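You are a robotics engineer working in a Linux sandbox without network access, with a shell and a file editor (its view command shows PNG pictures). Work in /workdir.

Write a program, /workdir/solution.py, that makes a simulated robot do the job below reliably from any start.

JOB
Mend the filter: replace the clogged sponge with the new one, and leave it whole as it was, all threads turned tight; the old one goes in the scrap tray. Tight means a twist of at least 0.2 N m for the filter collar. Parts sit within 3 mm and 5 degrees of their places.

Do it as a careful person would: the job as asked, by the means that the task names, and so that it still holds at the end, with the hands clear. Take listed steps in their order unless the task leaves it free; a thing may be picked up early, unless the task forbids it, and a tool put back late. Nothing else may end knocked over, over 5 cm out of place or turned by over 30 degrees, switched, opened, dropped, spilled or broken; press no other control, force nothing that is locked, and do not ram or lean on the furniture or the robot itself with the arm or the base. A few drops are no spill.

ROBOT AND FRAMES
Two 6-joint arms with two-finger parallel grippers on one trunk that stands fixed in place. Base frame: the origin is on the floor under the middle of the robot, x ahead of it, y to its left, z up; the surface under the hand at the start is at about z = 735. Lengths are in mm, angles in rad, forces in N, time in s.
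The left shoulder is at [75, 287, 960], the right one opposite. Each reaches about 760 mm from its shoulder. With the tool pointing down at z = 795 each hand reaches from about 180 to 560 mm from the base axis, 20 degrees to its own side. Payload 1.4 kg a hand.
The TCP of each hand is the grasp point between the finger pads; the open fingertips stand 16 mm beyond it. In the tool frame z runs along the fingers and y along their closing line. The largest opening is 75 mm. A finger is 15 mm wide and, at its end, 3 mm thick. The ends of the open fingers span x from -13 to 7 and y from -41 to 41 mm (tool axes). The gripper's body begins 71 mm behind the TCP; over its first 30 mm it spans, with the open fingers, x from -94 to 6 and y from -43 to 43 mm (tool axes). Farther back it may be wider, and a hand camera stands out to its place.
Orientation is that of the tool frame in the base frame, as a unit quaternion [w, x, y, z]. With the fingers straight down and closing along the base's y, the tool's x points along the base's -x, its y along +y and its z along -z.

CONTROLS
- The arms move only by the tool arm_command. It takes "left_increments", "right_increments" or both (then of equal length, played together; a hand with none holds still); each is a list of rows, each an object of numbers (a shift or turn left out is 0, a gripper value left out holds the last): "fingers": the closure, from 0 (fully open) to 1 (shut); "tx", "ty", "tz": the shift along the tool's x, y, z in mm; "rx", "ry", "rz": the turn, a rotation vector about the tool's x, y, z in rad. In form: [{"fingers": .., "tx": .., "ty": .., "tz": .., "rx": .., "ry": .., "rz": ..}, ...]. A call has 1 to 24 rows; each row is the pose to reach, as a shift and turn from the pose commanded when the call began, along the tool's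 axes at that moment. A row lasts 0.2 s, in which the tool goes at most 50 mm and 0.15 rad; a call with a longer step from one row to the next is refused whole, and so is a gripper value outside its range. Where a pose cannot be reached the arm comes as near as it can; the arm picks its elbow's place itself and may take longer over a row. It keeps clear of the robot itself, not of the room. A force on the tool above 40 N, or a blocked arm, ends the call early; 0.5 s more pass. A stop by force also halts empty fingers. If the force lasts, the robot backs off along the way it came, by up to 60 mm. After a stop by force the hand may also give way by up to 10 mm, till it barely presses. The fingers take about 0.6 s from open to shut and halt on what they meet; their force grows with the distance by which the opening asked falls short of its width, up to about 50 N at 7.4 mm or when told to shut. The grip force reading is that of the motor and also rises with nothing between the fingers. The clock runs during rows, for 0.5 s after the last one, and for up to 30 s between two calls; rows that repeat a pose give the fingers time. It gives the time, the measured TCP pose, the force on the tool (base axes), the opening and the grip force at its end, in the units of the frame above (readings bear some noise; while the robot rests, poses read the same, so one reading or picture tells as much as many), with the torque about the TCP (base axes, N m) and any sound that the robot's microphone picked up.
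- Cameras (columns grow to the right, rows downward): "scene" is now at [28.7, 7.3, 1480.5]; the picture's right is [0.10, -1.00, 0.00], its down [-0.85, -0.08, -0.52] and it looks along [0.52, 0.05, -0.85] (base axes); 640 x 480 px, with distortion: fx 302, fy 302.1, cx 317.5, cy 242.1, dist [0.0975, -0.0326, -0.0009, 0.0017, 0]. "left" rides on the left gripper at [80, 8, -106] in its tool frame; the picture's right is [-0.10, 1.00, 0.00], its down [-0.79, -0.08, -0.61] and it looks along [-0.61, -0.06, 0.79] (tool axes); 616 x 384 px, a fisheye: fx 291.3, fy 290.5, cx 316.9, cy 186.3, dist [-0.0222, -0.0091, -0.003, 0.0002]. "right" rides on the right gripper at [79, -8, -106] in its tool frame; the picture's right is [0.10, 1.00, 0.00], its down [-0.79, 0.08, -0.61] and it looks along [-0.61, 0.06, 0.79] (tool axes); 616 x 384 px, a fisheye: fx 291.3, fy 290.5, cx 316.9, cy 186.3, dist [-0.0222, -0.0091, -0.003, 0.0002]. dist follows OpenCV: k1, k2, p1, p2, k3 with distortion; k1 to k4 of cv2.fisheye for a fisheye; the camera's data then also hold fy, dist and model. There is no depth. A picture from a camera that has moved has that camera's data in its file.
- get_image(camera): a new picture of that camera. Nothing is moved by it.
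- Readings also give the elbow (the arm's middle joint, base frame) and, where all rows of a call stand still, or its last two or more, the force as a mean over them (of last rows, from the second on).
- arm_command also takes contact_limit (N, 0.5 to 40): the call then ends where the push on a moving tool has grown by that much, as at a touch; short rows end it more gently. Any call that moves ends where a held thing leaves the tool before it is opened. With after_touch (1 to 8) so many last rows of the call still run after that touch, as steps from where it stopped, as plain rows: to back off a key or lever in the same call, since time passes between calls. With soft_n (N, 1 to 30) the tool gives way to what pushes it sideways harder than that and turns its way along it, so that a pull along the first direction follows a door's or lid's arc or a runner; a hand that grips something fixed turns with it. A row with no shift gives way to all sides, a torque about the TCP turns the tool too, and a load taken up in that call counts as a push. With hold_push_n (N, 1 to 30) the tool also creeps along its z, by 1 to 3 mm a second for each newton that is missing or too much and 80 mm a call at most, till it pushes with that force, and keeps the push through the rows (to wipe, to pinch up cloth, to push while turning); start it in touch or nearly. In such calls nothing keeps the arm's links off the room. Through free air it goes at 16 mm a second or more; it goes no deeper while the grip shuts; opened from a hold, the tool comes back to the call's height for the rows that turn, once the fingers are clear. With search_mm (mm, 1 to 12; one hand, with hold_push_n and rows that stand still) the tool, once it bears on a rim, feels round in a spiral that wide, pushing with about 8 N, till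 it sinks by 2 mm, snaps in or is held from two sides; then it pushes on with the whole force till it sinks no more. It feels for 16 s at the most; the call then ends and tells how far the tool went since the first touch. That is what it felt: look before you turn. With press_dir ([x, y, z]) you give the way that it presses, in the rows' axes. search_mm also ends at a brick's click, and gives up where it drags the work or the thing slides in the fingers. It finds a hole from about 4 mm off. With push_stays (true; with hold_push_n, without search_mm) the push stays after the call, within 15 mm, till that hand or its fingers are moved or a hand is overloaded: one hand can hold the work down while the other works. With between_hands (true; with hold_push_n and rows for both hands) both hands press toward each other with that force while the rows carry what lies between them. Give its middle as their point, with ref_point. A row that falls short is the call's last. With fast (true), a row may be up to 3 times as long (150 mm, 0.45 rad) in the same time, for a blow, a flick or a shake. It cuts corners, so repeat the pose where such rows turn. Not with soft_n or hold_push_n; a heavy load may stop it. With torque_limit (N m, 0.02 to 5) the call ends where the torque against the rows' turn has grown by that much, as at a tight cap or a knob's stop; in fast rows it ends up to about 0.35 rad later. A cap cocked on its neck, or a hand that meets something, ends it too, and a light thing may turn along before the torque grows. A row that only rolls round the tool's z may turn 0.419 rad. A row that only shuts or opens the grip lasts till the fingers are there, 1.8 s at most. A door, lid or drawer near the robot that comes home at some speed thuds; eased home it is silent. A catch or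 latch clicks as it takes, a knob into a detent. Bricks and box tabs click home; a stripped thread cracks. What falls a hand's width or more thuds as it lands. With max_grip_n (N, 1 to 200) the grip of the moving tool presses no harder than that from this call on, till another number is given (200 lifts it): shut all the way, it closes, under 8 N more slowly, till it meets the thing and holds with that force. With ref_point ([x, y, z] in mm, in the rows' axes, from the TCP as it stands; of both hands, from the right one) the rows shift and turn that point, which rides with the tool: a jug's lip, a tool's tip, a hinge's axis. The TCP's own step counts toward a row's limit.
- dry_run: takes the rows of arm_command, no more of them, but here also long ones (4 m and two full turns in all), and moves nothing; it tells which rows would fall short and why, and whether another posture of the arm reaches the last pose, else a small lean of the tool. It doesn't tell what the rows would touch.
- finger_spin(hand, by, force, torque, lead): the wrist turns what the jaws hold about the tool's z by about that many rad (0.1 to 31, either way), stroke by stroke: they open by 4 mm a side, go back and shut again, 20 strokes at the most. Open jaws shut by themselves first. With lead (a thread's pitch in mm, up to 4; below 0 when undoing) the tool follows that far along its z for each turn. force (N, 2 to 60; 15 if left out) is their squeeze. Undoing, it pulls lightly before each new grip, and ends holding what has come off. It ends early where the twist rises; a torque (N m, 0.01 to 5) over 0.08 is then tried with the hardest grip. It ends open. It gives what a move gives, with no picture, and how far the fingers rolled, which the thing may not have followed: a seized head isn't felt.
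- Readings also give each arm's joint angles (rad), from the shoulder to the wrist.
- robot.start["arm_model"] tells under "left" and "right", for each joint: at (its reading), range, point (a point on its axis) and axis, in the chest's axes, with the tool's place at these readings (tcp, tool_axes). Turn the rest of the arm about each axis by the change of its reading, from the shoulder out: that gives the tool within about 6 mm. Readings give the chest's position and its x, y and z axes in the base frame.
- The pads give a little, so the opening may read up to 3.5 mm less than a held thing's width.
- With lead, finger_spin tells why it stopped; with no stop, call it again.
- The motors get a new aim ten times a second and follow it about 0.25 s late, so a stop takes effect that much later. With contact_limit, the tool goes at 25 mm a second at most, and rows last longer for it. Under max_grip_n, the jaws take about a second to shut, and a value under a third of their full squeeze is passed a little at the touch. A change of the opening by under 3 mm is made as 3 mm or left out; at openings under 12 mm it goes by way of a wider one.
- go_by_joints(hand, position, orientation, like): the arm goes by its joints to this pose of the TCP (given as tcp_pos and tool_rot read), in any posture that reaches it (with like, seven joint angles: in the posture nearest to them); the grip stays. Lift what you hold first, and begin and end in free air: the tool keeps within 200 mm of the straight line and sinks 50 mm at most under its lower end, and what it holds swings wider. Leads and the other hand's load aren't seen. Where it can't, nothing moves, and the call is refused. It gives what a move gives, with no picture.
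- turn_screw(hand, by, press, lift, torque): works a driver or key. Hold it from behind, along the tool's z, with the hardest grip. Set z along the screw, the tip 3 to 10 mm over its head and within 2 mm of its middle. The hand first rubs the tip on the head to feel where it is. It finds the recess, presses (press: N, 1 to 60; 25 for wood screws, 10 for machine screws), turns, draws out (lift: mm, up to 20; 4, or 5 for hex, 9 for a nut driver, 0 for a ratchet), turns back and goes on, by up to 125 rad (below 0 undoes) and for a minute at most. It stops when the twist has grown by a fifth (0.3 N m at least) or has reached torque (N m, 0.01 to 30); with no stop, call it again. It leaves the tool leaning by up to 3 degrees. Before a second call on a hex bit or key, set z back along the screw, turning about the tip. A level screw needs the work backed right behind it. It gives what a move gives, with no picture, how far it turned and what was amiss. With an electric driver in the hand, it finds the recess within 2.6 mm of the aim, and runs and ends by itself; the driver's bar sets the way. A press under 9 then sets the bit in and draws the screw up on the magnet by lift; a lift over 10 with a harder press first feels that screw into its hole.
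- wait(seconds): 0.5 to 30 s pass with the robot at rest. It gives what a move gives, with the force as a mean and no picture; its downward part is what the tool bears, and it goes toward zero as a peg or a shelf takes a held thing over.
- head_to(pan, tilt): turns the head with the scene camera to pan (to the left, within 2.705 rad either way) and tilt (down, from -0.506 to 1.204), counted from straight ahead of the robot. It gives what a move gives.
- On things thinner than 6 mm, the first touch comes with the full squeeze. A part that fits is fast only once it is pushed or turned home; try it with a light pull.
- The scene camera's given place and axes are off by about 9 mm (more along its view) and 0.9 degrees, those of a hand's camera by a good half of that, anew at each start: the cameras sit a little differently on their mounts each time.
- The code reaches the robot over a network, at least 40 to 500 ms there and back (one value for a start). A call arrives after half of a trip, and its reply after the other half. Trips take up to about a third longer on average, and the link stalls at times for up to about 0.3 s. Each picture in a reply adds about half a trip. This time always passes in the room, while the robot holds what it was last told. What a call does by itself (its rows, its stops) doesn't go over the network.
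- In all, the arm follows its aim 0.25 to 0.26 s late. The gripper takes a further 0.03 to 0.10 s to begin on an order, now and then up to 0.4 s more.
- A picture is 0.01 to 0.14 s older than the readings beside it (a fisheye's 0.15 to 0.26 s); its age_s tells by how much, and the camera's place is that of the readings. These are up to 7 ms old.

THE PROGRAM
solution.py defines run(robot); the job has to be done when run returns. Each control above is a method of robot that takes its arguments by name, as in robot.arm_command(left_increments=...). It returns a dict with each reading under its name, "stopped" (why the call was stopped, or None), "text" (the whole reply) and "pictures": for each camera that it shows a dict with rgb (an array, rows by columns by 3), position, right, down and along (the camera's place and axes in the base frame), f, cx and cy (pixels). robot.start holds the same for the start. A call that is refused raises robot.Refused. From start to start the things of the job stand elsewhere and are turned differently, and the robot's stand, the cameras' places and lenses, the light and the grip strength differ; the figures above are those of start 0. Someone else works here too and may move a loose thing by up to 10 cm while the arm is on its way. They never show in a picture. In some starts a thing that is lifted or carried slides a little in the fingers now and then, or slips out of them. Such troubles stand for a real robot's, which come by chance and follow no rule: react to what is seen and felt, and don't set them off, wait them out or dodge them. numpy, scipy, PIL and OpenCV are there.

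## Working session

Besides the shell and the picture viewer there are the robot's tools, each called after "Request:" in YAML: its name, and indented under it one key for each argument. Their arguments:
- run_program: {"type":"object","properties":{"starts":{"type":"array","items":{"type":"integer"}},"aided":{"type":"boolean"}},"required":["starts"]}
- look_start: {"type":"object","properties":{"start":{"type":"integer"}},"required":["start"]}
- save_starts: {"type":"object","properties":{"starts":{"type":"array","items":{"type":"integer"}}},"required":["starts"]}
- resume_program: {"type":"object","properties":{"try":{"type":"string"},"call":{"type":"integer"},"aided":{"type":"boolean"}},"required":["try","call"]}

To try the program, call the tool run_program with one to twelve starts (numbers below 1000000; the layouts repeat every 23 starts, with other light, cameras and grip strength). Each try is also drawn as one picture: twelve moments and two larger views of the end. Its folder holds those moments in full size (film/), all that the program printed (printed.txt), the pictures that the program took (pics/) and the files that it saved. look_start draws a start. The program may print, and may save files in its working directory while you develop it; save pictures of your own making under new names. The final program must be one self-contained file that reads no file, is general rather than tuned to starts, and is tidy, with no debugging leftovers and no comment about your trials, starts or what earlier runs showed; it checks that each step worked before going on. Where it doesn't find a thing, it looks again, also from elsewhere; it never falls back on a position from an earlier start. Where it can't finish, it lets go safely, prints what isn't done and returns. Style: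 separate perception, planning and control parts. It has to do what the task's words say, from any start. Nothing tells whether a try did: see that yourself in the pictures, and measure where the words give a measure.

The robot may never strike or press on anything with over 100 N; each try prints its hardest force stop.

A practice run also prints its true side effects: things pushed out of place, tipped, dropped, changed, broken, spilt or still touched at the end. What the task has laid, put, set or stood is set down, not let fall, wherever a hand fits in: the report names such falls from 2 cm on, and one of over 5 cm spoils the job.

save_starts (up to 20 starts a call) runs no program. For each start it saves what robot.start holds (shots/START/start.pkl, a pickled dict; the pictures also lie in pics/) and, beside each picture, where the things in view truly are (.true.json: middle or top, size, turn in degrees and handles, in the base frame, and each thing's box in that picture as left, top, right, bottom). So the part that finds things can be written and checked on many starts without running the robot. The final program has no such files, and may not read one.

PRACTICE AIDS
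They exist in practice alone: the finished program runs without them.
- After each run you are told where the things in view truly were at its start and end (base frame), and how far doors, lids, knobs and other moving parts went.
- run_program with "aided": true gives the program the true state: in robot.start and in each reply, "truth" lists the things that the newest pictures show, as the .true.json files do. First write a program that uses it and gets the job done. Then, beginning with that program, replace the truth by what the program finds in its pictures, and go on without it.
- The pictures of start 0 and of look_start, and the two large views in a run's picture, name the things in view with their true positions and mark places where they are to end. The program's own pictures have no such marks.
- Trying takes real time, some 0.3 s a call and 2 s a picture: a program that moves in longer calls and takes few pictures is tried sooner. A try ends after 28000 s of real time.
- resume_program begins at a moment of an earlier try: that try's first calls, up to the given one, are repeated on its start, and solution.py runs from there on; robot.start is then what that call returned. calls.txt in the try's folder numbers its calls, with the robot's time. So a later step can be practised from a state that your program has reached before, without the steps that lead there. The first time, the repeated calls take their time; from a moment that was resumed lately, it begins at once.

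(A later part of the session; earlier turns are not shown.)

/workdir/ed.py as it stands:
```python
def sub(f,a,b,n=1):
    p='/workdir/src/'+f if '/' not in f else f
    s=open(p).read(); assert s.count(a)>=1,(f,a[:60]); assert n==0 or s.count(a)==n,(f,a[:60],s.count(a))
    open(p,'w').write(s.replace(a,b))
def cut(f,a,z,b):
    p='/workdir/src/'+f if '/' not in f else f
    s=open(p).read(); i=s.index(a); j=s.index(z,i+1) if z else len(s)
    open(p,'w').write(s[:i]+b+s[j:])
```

```bash
cd /workdir; cat /tmp/bash_jobs.1000/991fac946e83/stdout | cut -c1-220; cat /tmp/bash_jobs.1000/991fac946e83/rc 2>/dev/null; ps aux | grep mock.py | head -3; tail -5 tmp/mock2.txt | cut -c1-200
```

```text
0 sim 635s cpu 56s calls 322 troubles 1 worst (-1, 'filter', 'right', 19) own (63, 191) q3 0.74 {'new sponge': 40.0, 'collar': 90.0, 'lift tube': 108.0} tray [ 0.1 -0.1]
[106 225s] TROUBLE in set_down : the held thing left the tool
[164 324s] = rearrangement(collar) (right, [ 0. 0. -3.]/[-39.5 -0. ], [355.7 -26.5 758.4]/[0. 0.], [368.8 -97.3 765.9]/[-45.1 33.7])
[187 371s] = rearrangement(collar) (right, [ 0. 0. 11.2]/[-52.3 -0. ], [368.7 -97.5 760.8]/[-45.1 33.7], [363. -93. 757.9]/[-35.7 7.3])
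2 sim 2559s cpu 637s calls 1654 troubles 10 worst (-1, 'filter', 'left', 20) own (64, 37) q3 0.99 {'new sponge': 40.0} tray [-0.1 -0.1]
[107 228s] TROUBLE in set_down : the held thing left the tool
[166 330s] = rearrangement(collar) (right, [ 0. 0. -3.]/[-39.5 -0. ], [ 435.7 -131.8 758.4]/[0. 0.], [ 411.2 -228.2 765.9]/[-29.4 48. ])
[187 364s] = rearrangement(collar) (right, [0. 0. 7.9]/[-56.4 -0. ], [ 411. -228.2 760.8]/[-29.4 48. ], [ 411.2 -228.2 765.9]/[-29.4 48. ])
[208 396s] = rearrangement(collar) (right, [0. 0. 7.9]/[-56.4 -0. ], [ 411.6 -228. 761.1]/[-29.5 48. ], [ 411.2 -228.2 765.9]/[-29.4 48. ])
[229 427s] = rearrangement(collar) (right, [0. 0. 7.9]/[-56.4 -0. ], [ 411.3 -228.2 761.1]/[-29.4 48. ], [ 411.2 -228.2 765.9]/[-29.4 48. ])
[250 458s] = rearrangement(collar) (right, [0. 0. 7.9]/[-56.4 -0. ], [ 411.3 -228.2 761.1]/[-29.4 48. ], [ 411.2 -228.2 765.9]/[-29.4 48. ])
[271 489s] = rearrangement(collar) (right, [0. 0. 7.9]/[-56.4 -0. ], [ 411.3 -228.2 761.1]/[-29.4 48. ], [ 411.2 -228.2 765.9]/[-29.4 48. ])
[292 521s] = rearrangement(collar) (right, [0. 0. 7.9]/[-56.4 -0. ], [ 411.3 -228.2 761.1]/[-29.4 48. ], [ 411.2 -228.2 765.9]/[-29.4 48. ])
[311 548s] TROUBLE in fit_collar : the collar couldn't be picked up
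[315 556s] = rearrangement(collar) (right, [0. 0. 7.9]/[-56.4 -0. ], [ 411.3 -228.2 761.1]/[-29.4 48. ], [ 411.2 -228.2 765.9]/[-29.4 48. ])
[336 587s] = rearrangement(collar) (right, [0. 0. 7.9]/[-56.4 -0. ], [ 411.3 -228.2 761.1]/[-29.4 48. ], [ 411.2 -228.2 765.9]/[-29.4 48. ])
[357 619s] = rearrangement(collar) (right, [0. 0. 7.9]/[-56.4 -0. ], [ 411.3 -228.2 761.1]/[-29.4 48. ], [ 411.2 -228.2 765.9]/[-29.4 48. ])
[378 650s] = rearrangement(collar) (right, [0. 0. 7.9]/[-56.4 -0. ], [ 411.3 -228.2 761.1]/[-29.4 48. ], [ 411.2 -228.2 765.9]/[-29.4 48. ])
[399 681s] = rearrangement(collar) (right, [0. 0. 7.9]/[-56.4 -0. ], [ 411.3 -228.2 761.1]/[-29.4 48. ], [ 411.2 -228.2 765.9]/[-29.4 48. ])
[420 713s] = rearrangement(collar) (right, [0. 0. 7.9]/[-56.4 -0. ], [ 411.3 -228.2 761.1]/[-29.4 48. ], [ 411.2 -228.2 765.9]/[-29.4 48. ])
[441 744s] = rearrangement(collar) (right, [0. 0. 7.9]/[-56.4 -0. ], [ 411.3 -228.2 761.1]/[-29.4 48. ], [ 411.2 -228.2 765.9]/[-29.4 48. ])
[460 771s] TROUBLE in fit_collar : the collar couldn't be picked up
[464 779s] = rearrangement(collar) (right, [0. 0. 7.9]/[-56.4 -0. ], [ 411.3 -228.2 761.1]/[-29.4 48. ], [ 411.2 -228.2 765.9]/[-29.4 48. ])
[485 810s] = rearrangement(collar) (right, [0. 0. 7.9]/[-56.4 -0. ], [ 411.3 -228.2 761.1]/[-29.4 48. ], [ 411.2 -228.2 765.9]/[-29.4 48. ])
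[506 842s] = rearrangement(collar) (right, [0. 0. 7.9]/[-56.4 -0. ], [ 411.3 -228.2 761.1]/[-29.4 48. ], [ 411.2 -228.2 765.9]/[-29.4 48. ])
[527 873s] = rearrangement(collar) (right, [0. 0. 7.9]/[-56.4 -0. ], [ 411.3 -228.2 761.1]/[-29.4 48. ], [ 411.2 -228.2 765.9]/[-29.4 48. ])
[548 904s] = rearrangement(collar) (right, [0. 0. 7.9]/[-56.4 -0. ], [ 411.3 -228.2 761.1]/[-29.4 48. ], [ 411.2 -228.2 765.9]/[-29.4 48. ])
[569 936s] = rearrangement(collar) (right, [0. 0. 7.9]/[-56.4 -0. ], [ 411.3 -228.2 761.1]/[-29.4 48. ], [ 411.2 -228.2 765.9]/[-29.4 48. ])
[590 967s] = rearrangement(collar) (right, [0. 0. 7.9]/[-56.4 -0. ], [ 411.3 -228.2 761.1]/[-29.4 48. ], [ 411.2 -228.2 765.9]/[-29.4 48. ])
[609 994s] TROUBLE in fit_collar : the collar couldn't be picked up
[613 1002s] = rearrangement(collar) (right, [0. 0. 7.9]/[-56.4 -0. ], [ 411.3 -228.2 761.1]/[-29.4 48. ], [ 411.2 -228.2 765.9]/[-29.4 48. ])
[634 1033s] = rearrangement(collar) (right, [0. 0. 7.9]/[-56.4 -0. ], [ 411.3 -228.2 761.1]/[-29.4 48. ], [ 411.2 -228.2 765.9]/[-29.4 48. ])
[655 1065s] = rearrangement(collar) (right, [0. 0. 7.9]/[-56.4 -0. ], [ 411.3 -228.2 761.1]/[-29.4 48. ], [ 411.2 -228.2 765.9]/[-29.4 48. ])
[676 1096s] = rearrangement(collar) (right, [0. 0. 7.9]/[-56.4 -0. ], [ 411.3 -228.2 761.1]/[-29.4 48. ], [ 411.2 -228.2 765.9]/[-29.4 48. ])
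[697 1127s] = rearrangement(collar) (right, [0. 0. 7.9]/[-56.4 -0. ], [ 411.3 -228.2 761.1]/[-29.4 48. ], [ 411.2 -228.2 765.9]/[-29.4 48. ])
[718 1159s] = rearrangement(collar) (right, [0. 0. 7.9]/[-56.4 -0. ], [ 411.3 -228.2 761.1]/[-29.4 48. ], [ 411.2 -228.2 765.9]/[-29.4 48. ])
[739 1190s] = rearrangement(collar) (right, [0. 0. 7.9]/[-56.4 -0. ], [ 411.3 -228.2 761.1]/[-29.4 48. ], [ 411.2 -228.2 765.9]/[-29.4 48. ])
[758 1217s] TROUBLE in fit_collar : the collar couldn't be picked up
[762 1225s] = rearrangement(collar) (right, [0. 0. 7.9]/[-56.4 -0. ], [ 411.3 -228.2 761.1]/[-29.4 48. ], [ 411.2 -228.2 765.9]/[-29.4 48. ])
[783 1257s] = rearrangement(collar) (right, [0. 0. 7.9]/[-56.4 -0. ], [ 411.3 -228.2 761.1]/[-29.4 48. ], [ 411.2 -228.2 765.9]/[-29.4 48. ])
[804 1288s] = rearrangement(collar) (right, [0. 0. 7.9]/[-56.4 -0. ], [ 411.3 -228.2 761.1]/[-29.4 48. ], [ 411.2 -228.2 765.9]/[-29.4 48. ])
[825 1319s] = rearrangement(collar) (right, [0. 0. 7.9]/[-56.4 -0. ], [ 411.3 -228.2 761.1]/[-29.4 48. ], [ 411.2 -228.2 765.9]/[-29.4 48. ])
[846 1350s] = rearrangement(collar) (right, [0. 0. 7.9]/[-56.4 -0. ], [ 411.3 -228.2 761.1]/[-29.4 48. ], [ 411.2 -228.2 765.9]/[-29.4 48. ])
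[867 1382s] = rearrangement(collar) (right, [0. 0. 7.9]/[-56.4 -0. ], [ 411.3 -228.2 761.1]/[-29.4 48. ], [ 411.2 -228.2 765.9]/[-29.4 48. ])
[888 1413s] = rearrangement(collar) (right, [0. 0. 7.9]/[-56.4 -0. ], [ 411.3 -228.2 761.1]/[-29.4 48. ], [ 411.2 -228.2 765.9]/[-29.4 48. ])
[907 1440s] TROUBLE in fit_collar : the collar couldn't be picked up
[911 1448s] = rearrangement(collar) (right, [0. 0. 7.9]/[-56.4 -0. ], [ 411.3 -228.2 761.1]/[-29.4 48. ], [ 411.2 -228.2 765.9]/[-29.4 48. ])
[932 1480s] = rearrangement(collar) (right, [0. 0. 7.9]/[-56.4 -0. ], [ 411.3 -228.2 761.1]/[-29.4 48. ], [ 411.2 -228.2 765.9]/[-29.4 48. ])
[953 1511s] = rearrangement(collar) (right, [0. 0. 7.9]/[-56.4 -0. ], [ 411.3 -228.2 761.1]/[-29.4 48. ], [ 411.2 -228.2 765.9]/[-29.4 48. ])
[974 1542s] = rearrangement(collar) (right, [0. 0. 7.9]/[-56.4 -0. ], [ 411.3 -228.2 761.1]/[-29.4 48. ], [ 411.2 -228.2 765.9]/[-29.4 48. ])
[995 1574s] = rearrangement(collar) (right, [0. 0. 7.9]/[-56.4 -0. ], [ 411.3 -228.2 761.1]/[-29.4 48. ], [ 411.2 -228.2 765.9]/[-29.4 48. ])
[1016 1605s] = rearrangement(collar) (right, [0. 0. 7.9]/[-56.4 -0. ], [ 411.3 -228.2 761.1]/[-29.4 48. ], [ 411.2 -228.2 765.9]/[-29.4 48. ])
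[1037 1636s] = rearrangement(collar) (right, [0. 0. 7.9]/[-56.4 -0. ], [ 411.3 -228.2 761.1]/[-29.4 48. ], [ 411.2 -228.2 765.9]/[-29.4 48. ])
[1056 1663s] TROUBLE in fit_collar : the collar couldn't be picked up
[1060 1671s] = rearrangement(collar) (right, [0. 0. 7.9]/[-56.4 -0. ], [ 411.3 -228.2 761.1]/[-29.4 48. ], [ 411.2 -228.2 765.9]/[-29.4 48. ])
[1081 1703s] = rearrangement(collar) (right, [0. 0. 7.9]/[-56.4 -0. ], [ 411.3 -228.2 761.1]/[-29.4 48. ], [ 411.2 -228.2 765.9]/[-29.4 48. ])
[1102 1734s] = rearrangement(collar) (right, [0. 0. 7.9]/[-56.4 -0. ], [ 411.3 -228.2 761.1]/[-29.4 48. ], [ 411.2 -228.2 765.9]/[-29.4 48. ])
[1123 1765s] = rearrangement(collar) (right, [0. 0. 7.9]/[-56.4 -0. ], [ 411.3 -228.2 761.1]/[-29.4 48. ], [ 411.2 -228.2 765.9]/[-29.4 48. ])
[1144 1797s] = rearrangement(collar) (right, [0. 0. 7.9]/[-56.4 -0. ], [ 411.3 -228.2 761.1]/[-29.4 48. ], [ 411.2 -228.2 765.9]/[-29.4 48. ])
[1165 1828s] = rearrangement(collar) (right, [0. 0. 7.9]/[-56.4 -0. ], [ 411.3 -228.2 761.1]/[-29.4 48. ], [ 411.2 -228.2 765.9]/[-29.4 48. ])
[1186 1859s] = rearrangement(collar) (right, [0. 0. 7.9]/[-56.4 -0. ], [ 411.3 -228.2 761.1]/[-29.4 48. ], [ 411.2 -228.2 765.9]/[-29.4 48. ])
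[1205 1887s] TROUBLE in fit_collar : the collar couldn't be picked up
[1209 1895s] = rearrangement(collar) (right, [0. 0. 7.9]/[-56.4 -0. ], [ 411.3 -228.2 761.1]/[-29.4 48. ], [ 411.2 -228.2 765.9]/[-29.4 48. ])
[1230 1926s] = rearrangement(collar) (right, [0. 0. 7.9]/[-56.4 -0. ], [ 411.3 -228.2 761.1]/[-29.4 48. ], [ 411.2 -228.2 765.9]/[-29.4 48. ])
[1251 1957s] = rearrangement(collar) (right, [0. 0. 7.9]/[-56.4 -0. ], [ 411.3 -228.2 761.1]/[-29.4 48. ], [ 411.2 -228.2 765.9]/[-29.4 48. ])
[1272 1988s] = rearrangement(collar) (right, [0. 0. 7.9]/[-56.4 -0. ], [ 411.3 -228.2 761.1]/[-29.4 48. ], [ 411.2 -228.2 765.9]/[-29.4 48. ])
[1293 2020s] = rearrangement(collar) (right, [0. 0. 7.9]/[-56.4 -0. ], [ 411.3 -228.2 761.1]/[-29.4 48. ], [ 411.2 -228.2 765.9]/[-29.4 48. ])
[1314 2051s] = rearrangement(collar) (right, [0. 0. 7.9]/[-56.4 -0. ], [ 411.3 -228.2 761.1]/[-29.4 48. ], [ 411.2 -228.2 765.9]/[-29.4 48. ])
[1335 2082s] = rearrangement(collar) (right, [0. 0. 7.9]/[-56.4 -0. ], [ 411.3 -228.2 761.1]/[-29.4 48. ], [ 411.2 -228.2 765.9]/[-29.4 48. ])
[1354 2110s] TROUBLE in fit_collar : the collar couldn't be picked up
[1358 2118s] = rearrangement(collar) (right, [0. 0. 7.9]/[-56.4 -0. ], [ 411.3 -228.2 761.1]/[-29.4 48. ], [ 411.2 -228.2 765.9]/[-29.4 48. ])
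[1379 2149s] = rearrangement(collar) (right, [0. 0. 7.9]/[-56.4 -0. ], [ 411.3 -228.2 761.1]/[-29.4 48. ], [ 411.2 -228.2 765.9]/[-29.4 48. ])
[1400 2180s] = rearrangement(collar) (right, [0. 0. 7.9]/[-56.4 -0. ], [ 411.3 -228.2 761.1]/[-29.4 48. ], [ 411.2 -228.2 765.9]/[-29.4 48. ])
[1421 2212s] = rearrangement(collar) (right, [0. 0. 7.9]/[-56.4 -0. ], [ 411.3 -228.2 761.1]/[-29.4 48. ], [ 411.2 -228.2 765.9]/[-29.4 48. ])
[1442 2243s] = rearrangement(collar) (right, [0. 0. 7.9]/[-56.4 -0. ], [ 411.3 -228.2 761.1]/[-29.4 48. ], [ 411.2 -228.2 765.9]/[-29.4 48. ])
[1463 2274s] = rearrangement(collar) (right, [0. 0. 7.9]/[-56.4 -0. ], [ 411.3 -228.2 761.1]/[-29.4 48. ], [ 411.2 -228.2 765.9]/[-29.4 48. ])
[1484 2305s] = rearrangement(collar) (right, [0. 0. 7.9]/[-56.4 -0. ], [ 411.3 -228.2 761.1]/[-29.4 48. ], [ 411.2 -228.2 765.9]/[-29.4 48. ])
[1503 2333s] TROUBLE in fit_collar : the collar couldn't be picked up
[1507 2341s] = rearrangement(collar) (right, [0. 0. 7.9]/[-56.4 -0. ], [ 411.3 -228.2 761.1]/[-29.4 48. ], [ 411.2 -228.2 765.9]/[-29.4 48. ])
[1528 2372s] = rearrangement(collar) (right, [0. 0. 7.9]/[-56.4 -0. ], [ 411.3 -228.2 761.1]/[-29.4 48. ], [ 411.2 -228.2 765.9]/[-29.4 48. ])
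[1549 2403s] = rearrangement(collar) (right, [0. 0. 7.9]/[-56.4 -0. ], [ 411.3 -228.2 761.1]/[-29.4 48. ], [ 411.2 -228.2 765.9]/[-29.4 48. ])
[1570 2435s] = rearrangement(collar) (right, [0. 0. 7.9]/[-56.4 -0. ], [ 411.3 -228.2 761.1]/[-29.4 48. ], [ 411.2 -228.2 765.9]/[-29.4 48. ])
[1591 2466s] = rearrangement(collar) (right, [0. 0. 7.9]/[-56.4 -0. ], [ 411.3 -228.2 761.1]/[-29.4 48. ], [ 411.2 -228.2 765.9]/[-29.4 48. ])
[1612 2497s] = rearrangement(collar) (right, [0. 0. 7.9]/[-56.4 -0. ], [ 411.3 -228.2 761.1]/[-29.4 48. ], [ 411.2 -228.2 765.9]/[-29.4 48. ])
[1633 2529s] = rearrangement(collar) (right, [0. 0. 7.9]/[-56.4 -0. ], [ 411.3 -228.2 761.1]/[-29.4 48. ], [ 411.2 -228.2 765.9]/[-29.4 48. ])
[1652 2556s] TROUBLE in fit_collar : the collar couldn't be picked up
5 sim 610s cpu 52s calls 322 troubles 1 worst (0, 'filter', 'left', 28) own (12, 228) q3 1.07 {'new sponge': 40.0, 'collar': 90.0, 'lift tube': 108.0} tray [0.  0.1]
[109 226s] TROUBLE in set_down : the held thing left the tool
[167 323s] = rearrangement(collar) (right, [ 0. 0. -3.]/[-39.5 -0. ], [ 325.7 -248.6 758.4]/[0. 0.], [ 307.8 -328.2 765.9]/[-25.5 -50.2])
[188 358s] = rearrangement(collar) (right, [ 0. 0. 11.2]/[-52.3 -0. ], [ 308.1 -328.2 761. ]/[-25.5 -50.2], [ 304.5 -334.6 757.9]/[-28.8 -22.3])
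6 sim 604s cpu 57s calls 317 troubles 1 worst (-2, 'filter', 'left', 169) own (21, 50) q3 1.10 {'new sponge': 40.0, 'collar': 90.0, 'lift tube': 108.0} tray [ 0.1 -0.1]
[107 224s] TROUBLE in set_down : the held thing left the tool
[163 320s] = rearrangement(collar) (left, [ 0. 0. -3.]/[-42. -0.], [325.9 103.8 758.4]/[ 0. -0.], [404.2 160.1 765.9]/[ 2.2 56.2])
[184 354s] = rearrangement(collar) (left, [0. 0. 7.9]/[-52.3 -0. ], [403.7 160.2 760.8]/[ 2.1 56.2], [404.5 167.3 757.9]/[-14.3 33.5])
0
agent    12050  0.0  0.0   4320  2700 ?        S    21:55   0:00 grep mock.py
[1651 2556s]   = set_down  r [ 407.4 -221.5  824.2] F[0 0 0] T[0 0 0] w72.0 g0 
[1652 2556s]   = sight(right, collar, 40.00, True, View) ok Body([ 411.3 -228.2  761.1]/[-29.4  48. ] m0.80 q0.80) -> [ 411.3 -228.2  761.1] sh[-0. -0.] 
[1652 2556s]  TROUBLE in fit_collar : the collar couldn't be picked up
[1652 2556s] free_hands()
[1652 2556s] withdraw()
```

```bash
cd /workdir && cat /tmp/bash_jobs.1000/991fac946e83/stdout | tail -30; cat /tmp/bash_jobs.1000/991fac946e83/stderr | tail; wc -l src/*.py; cat tmp/e.py | head -80
```

```text
[1251 1957s] = rearrangement(collar) (right, [0. 0. 7.9]/[-56.4 -0. ], [ 411.3 -228.2 761.1]/[-29.4 48. ], [ 411.2 -228.2 765.9]/[-29.4 48. ])
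[1272 1988s] = rearrangement(collar) (right, [0. 0. 7.9]/[-56.4 -0. ], [ 411.3 -228.2 761.1]/[-29.4 48. ], [ 411.2 -228.2 765.9]/[-29.4 48. ])
[1293 2020s] = rearrangement(collar) (right, [0. 0. 7.9]/[-56.4 -0. ], [ 411.3 -228.2 761.1]/[-29.4 48. ], [ 411.2 -228.2 765.9]/[-29.4 48. ])
[1314 2051s] = rearrangement(collar) (right, [0. 0. 7.9]/[-56.4 -0. ], [ 411.3 -228.2 761.1]/[-29.4 48. ], [ 411.2 -228.2 765.9]/[-29.4 48. ])
[1335 2082s] = rearrangement(collar) (right, [0. 0. 7.9]/[-56.4 -0. ], [ 411.3 -228.2 761.1]/[-29.4 48. ], [ 411.2 -228.2 765.9]/[-29.4 48. ])
[1354 2110s] TROUBLE in fit_collar : the collar couldn't be picked up
[1358 2118s] = rearrangement(collar) (right, [0. 0. 7.9]/[-56.4 -0. ], [ 411.3 -228.2 761.1]/[-29.4 48. ], [ 411.2 -228.2 765.9]/[-29.4 48. ])
[1379 2149s] = rearrangement(collar) (right, [0. 0. 7.9]/[-56.4 -0. ], [ 411.3 -228.2 761.1]/[-29.4 48. ], [ 411.2 -228.2 765.9]/[-29.4 48. ])
[1400 2180s] = rearrangement(collar) (right, [0. 0. 7.9]/[-56.4 -0. ], [ 411.3 -228.2 761.1]/[-29.4 48. ], [ 411.2 -228.2 765.9]/[-29.4 48. ])
[1421 2212s] = rearrangement(collar) (right, [0. 0. 7.9]/[-56.4 -0. ], [ 411.3 -228.2 761.1]/[-29.4 48. ], [ 411.2 -228.2 765.9]/[-29.4 48. ])
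[1442 2243s] = rearrangement(collar) (right, [0. 0. 7.9]/[-56.4 -0. ], [ 411.3 -228.2 761.1]/[-29.4 48. ], [ 411.2 -228.2 765.9]/[-29.4 48. ])
[1463 2274s] = rearrangement(collar) (right, [0. 0. 7.9]/[-56.4 -0. ], [ 411.3 -228.2 761.1]/[-29.4 48. ], [ 411.2 -228.2 765.9]/[-29.4 48. ])
[1484 2305s] = rearrangement(collar) (right, [0. 0. 7.9]/[-56.4 -0. ], [ 411.3 -228.2 761.1]/[-29.4 48. ], [ 411.2 -228.2 765.9]/[-29.4 48. ])
[1503 2333s] TROUBLE in fit_collar : the collar couldn't be picked up
[1507 2341s] = rearrangement(collar) (right, [0. 0. 7.9]/[-56.4 -0. ], [ 411.3 -228.2 761.1]/[-29.4 48. ], [ 411.2 -228.2 765.9]/[-29.4 48. ])
[1528 2372s] = rearrangement(collar) (right, [0. 0. 7.9]/[-56.4 -0. ], [ 411.3 -228.2 761.1]/[-29.4 48. ], [ 411.2 -228.2 765.9]/[-29.4 48. ])
[1549 2403s] = rearrangement(collar) (right, [0. 0. 7.9]/[-56.4 -0. ], [ 411.3 -228.2 761.1]/[-29.4 48. ], [ 411.2 -228.2 765.9]/[-29.4 48. ])
[1570 2435s] = rearrangement(collar) (right, [0. 0. 7.9]/[-56.4 -0. ], [ 411.3 -228.2 761.1]/[-29.4 48. ], [ 411.2 -228.2 765.9]/[-29.4 48. ])
[1591 2466s] = rearrangement(collar) (right, [0. 0. 7.9]/[-56.4 -0. ], [ 411.3 -228.2 761.1]/[-29.4 48. ], [ 411.2 -228.2 765.9]/[-29.4 48. ])
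[1612 2497s] = rearrangement(collar) (right, [0. 0. 7.9]/[-56.4 -0. ], [ 411.3 -228.2 761.1]/[-29.4 48. ], [ 411.2 -228.2 765.9]/[-29.4 48. ])
[1633 2529s] = rearrangement(collar) (right, [0. 0. 7.9]/[-56.4 -0. ], [ 411.3 -228.2 761.1]/[-29.4 48. ], [ 411.2 -228.2 765.9]/[-29.4 48. ])
[1652 2556s] TROUBLE in fit_collar : the collar couldn't be picked up
5 sim 610s cpu 52s calls 322 troubles 1 worst (0, 'filter', 'left', 28) own (12, 228) q3 1.07 {'new sponge': 40.0, 'collar': 90.0, 'lift tube': 108.0} tray [0.  0.1]
[109 226s] TROUBLE in set_down : the held thing left the tool
[167 323s] = rearrangement(collar) (right, [ 0. 0. -3.]/[-39.5 -0. ], [ 325.7 -248.6 758.4]/[0. 0.], [ 307.8 -328.2 765.9]/[-25.5 -50.2])
[188 358s] = rearrangement(collar) (right, [ 0. 0. 11.2]/[-52.3 -0. ], [ 308.1 -328.2 761. ]/[-25.5 -50.2], [ 304.5 -334.6 757.9]/[-28.8 -22.3])
6 sim 604s cpu 57s calls 317 troubles 1 worst (-2, 'filter', 'left', 169) own (21, 50) q3 1.10 {'new sponge': 40.0, 'collar': 90.0, 'lift tube': 108.0} tray [ 0.1 -0.1]
[107 224s] TROUBLE in set_down : the held thing left the tool
[163 320s] = rearrangement(collar) (left, [ 0. 0. -3.]/[-42. -0.], [325.9 103.8 758.4]/[ 0. -0.], [404.2 160.1 765.9]/[ 2.2 56.2])
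[184 354s] = rearrangement(collar) (left, [0. 0. 7.9]/[-52.3 -0. ], [403.7 160.2 760.8]/[ 2.1 56.2], [404.5 167.3 757.9]/[-14.3 33.5])
   160 src/a_geometry.py
   352 src/b_vision.py
    90 src/c_gripper.py
   279 src/d_parts.py
   438 src/e_planning.py
   285 src/f_arm.py
   367 src/g_handling.py
   462 src/h_job.py
  2433 total
from ed import *
sub('a_geometry.py','''        return self.axis[2] > 0.9
''','''        return self.axis[2] > 0.9

    @property
    def lying(self):
        return abs(self.axis[2]) <= 0.9
''')
sub('a_geometry.py','''def box_distance(''','''UPSIDE_DOWN = Pose(R=turn((0, np.pi, 0)))


def box_distance(''')
sub('b_vision.py','(self.height / 2 if self.pose.standing else self.radius)','(self.radius if self.pose.lying else self.height / 2)')
sub('d_parts.py','''                 (12.9, 16.7, 16.8, "bore")]
TUBE_DETAIL''','''                 (12.9, 16.7, 16.8, "bore"), (12.9, -0.1, 0, "bore")]
TUBE_DETAIL''')
cut('d_parts.py','    def __init__(self, name, shape, seat,','class Filter(','''    def __init__(self, name, shape, seat, grip_height, grip_width, detail=None, slope=0.0, soft=False):
        super().__init__(shape, None)
        self.name, self.detail = name, detail
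        self.seat = seat  # height of its underside in the finished filter
        self.grip_height, self.grip_width = grip_height, grip_width
        self.clear_width = min(FULL_OPENING, grip_width + 30)
        self.slope = slope  # of its axis when it lies on its side
        self.soft = soft  # it is squashed to its grip width, not gripped hard
        self.reversible = soft  # a sponge is the same either way up

    def lying_at(self, point, yaw):
        middle = level(point) + UP * (BOARD_Z + self.radius)
        return Pose.along(middle - heading(yaw) * self.height / 2, heading(yaw) + UP * self.slope)

    def resting_poses(self, point):
        """The ways in which it can stand or lie on the board at a point. A flat ring may land upside down, too."""
        upright = Pose(level(point) + UP * BOARD_Z)
        lying = [self.lying_at(point, yaw) for yaw in np.arange(0, np.pi if self.reversible else 2 * np.pi, np.pi / 8)]
        return [upright] + lying + [upright.raised(self.height) * UPSIDE_DOWN] * (self.height < self.radius)


''')
sub('d_parts.py','42.0, COLLAR_DETAIL)','42.0, COLLAR_DETAIL, -0.19)')
sub('d_parts.py','20.0, TUBE_DETAIL)','20.0, TUBE_DETAIL, -0.06)')
sub('d_parts.py','GOOD_MATCH, GOOD_FIT = 0.25, 0.42','GOOD_MATCH, GOOD_FIT, SURE_FIT = 0.25, 0.42, 0.68')
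cut('e_planning.py','''        if pose.standing:
            azimuth = arm.azimuth(pose.p)
            frames''','        for cost, frame in frames:','''        if pose.lying:
            frames = [(0.0, Pose.along(pose.p, pose.axis) * Pose.upright((0, 0, 0), bearing(pose.axis) + spin))
                      for spin in (0, np.pi)]
        else:
            azimuth, way_up = arm.azimuth(pose.p), Pose() if pose.standing else UPSIDE_DOWN
            frames = [(abs(spin), Pose.upright(pose.p, azimuth + spin) * way_up) for spin in np.arange(-2.4, 2.41, 0.4)]
''')
sub('e_planning.py','''                axis = heading(arm.azimuth(place.p) + away)
                pose = Pose.along(place.p + UP * part.radius - axis * part.height / 2, axis)
''','''                pose = part.lying_at(place.p, arm.azimuth(place.p) + away)
''')
cut('e_planning.py','''        """For a part that lies or is hard''','        picks = []','''        """For a part that isn't upright or is hard to get at: an arm and a grip to move it, and its frames from and to.

        One that is upside down can only be brought onto its side at first.
        """
        pose = self.scene.pose_of(part)
        poses = [pose] + [Pose.along(pose.apply(UP * part.height), -pose.axis)] * (part.reversible and pose.lying)
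        if pose.standing:
            heights, tilts = [part.grip_height], np.arange(-0.9, 1.1, 0.15)
        elif pose.lying:
            heights, tilts = (0.55 * part.height, 0.78 * part.height), np.outer((-1, 1), np.arange(0.7, 2.4, 0.15))
        else:
            heights, tilts = [-3.0], np.outer((-1, 1), np.arange(2.2, 2.7, 0.06))
''')
sub('e_planning.py','itertools.product(self.arms, heights, tilts):','itertools.product(self.arms, heights, tilts.ravel()):')
sub('g_handling.py','not (body and body.pose.standing):','not (body and body.pose.standing and body.quality > SURE_FIT):')
sub('g_handling.py','"""Stand up a part that lies, or move one','"""Turn a part that isn\'t upright, or move one')
# mock
sub('/workdir/mock.py',"part.pose=part.resting_poses(part.pose.p)[rng.integers(1,9)]","part.pose=part.resting_poses(part.pose.p)[-1 if part is W.collar else rng.integers(1,9)]")
sub('/workdir/mock.py',"if norm(l[:2])<9 and 0<l[2]<b.height+9","if norm(l[:2])<9 and -6<l[2]<b.height+9")
sub('/workdir/mock.py',"elif b.pose.axis[2]<-0.5: b.pose","elif b.pose.axis[2]<-0.5 and b.reversible: b.pose")
sub('/workdir/mock.py',"    if np.dot(b.pose.axis,pose.axis)<0:","    if part.reversible and np.dot(b.pose.axis,pose.axis)<0:")
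```

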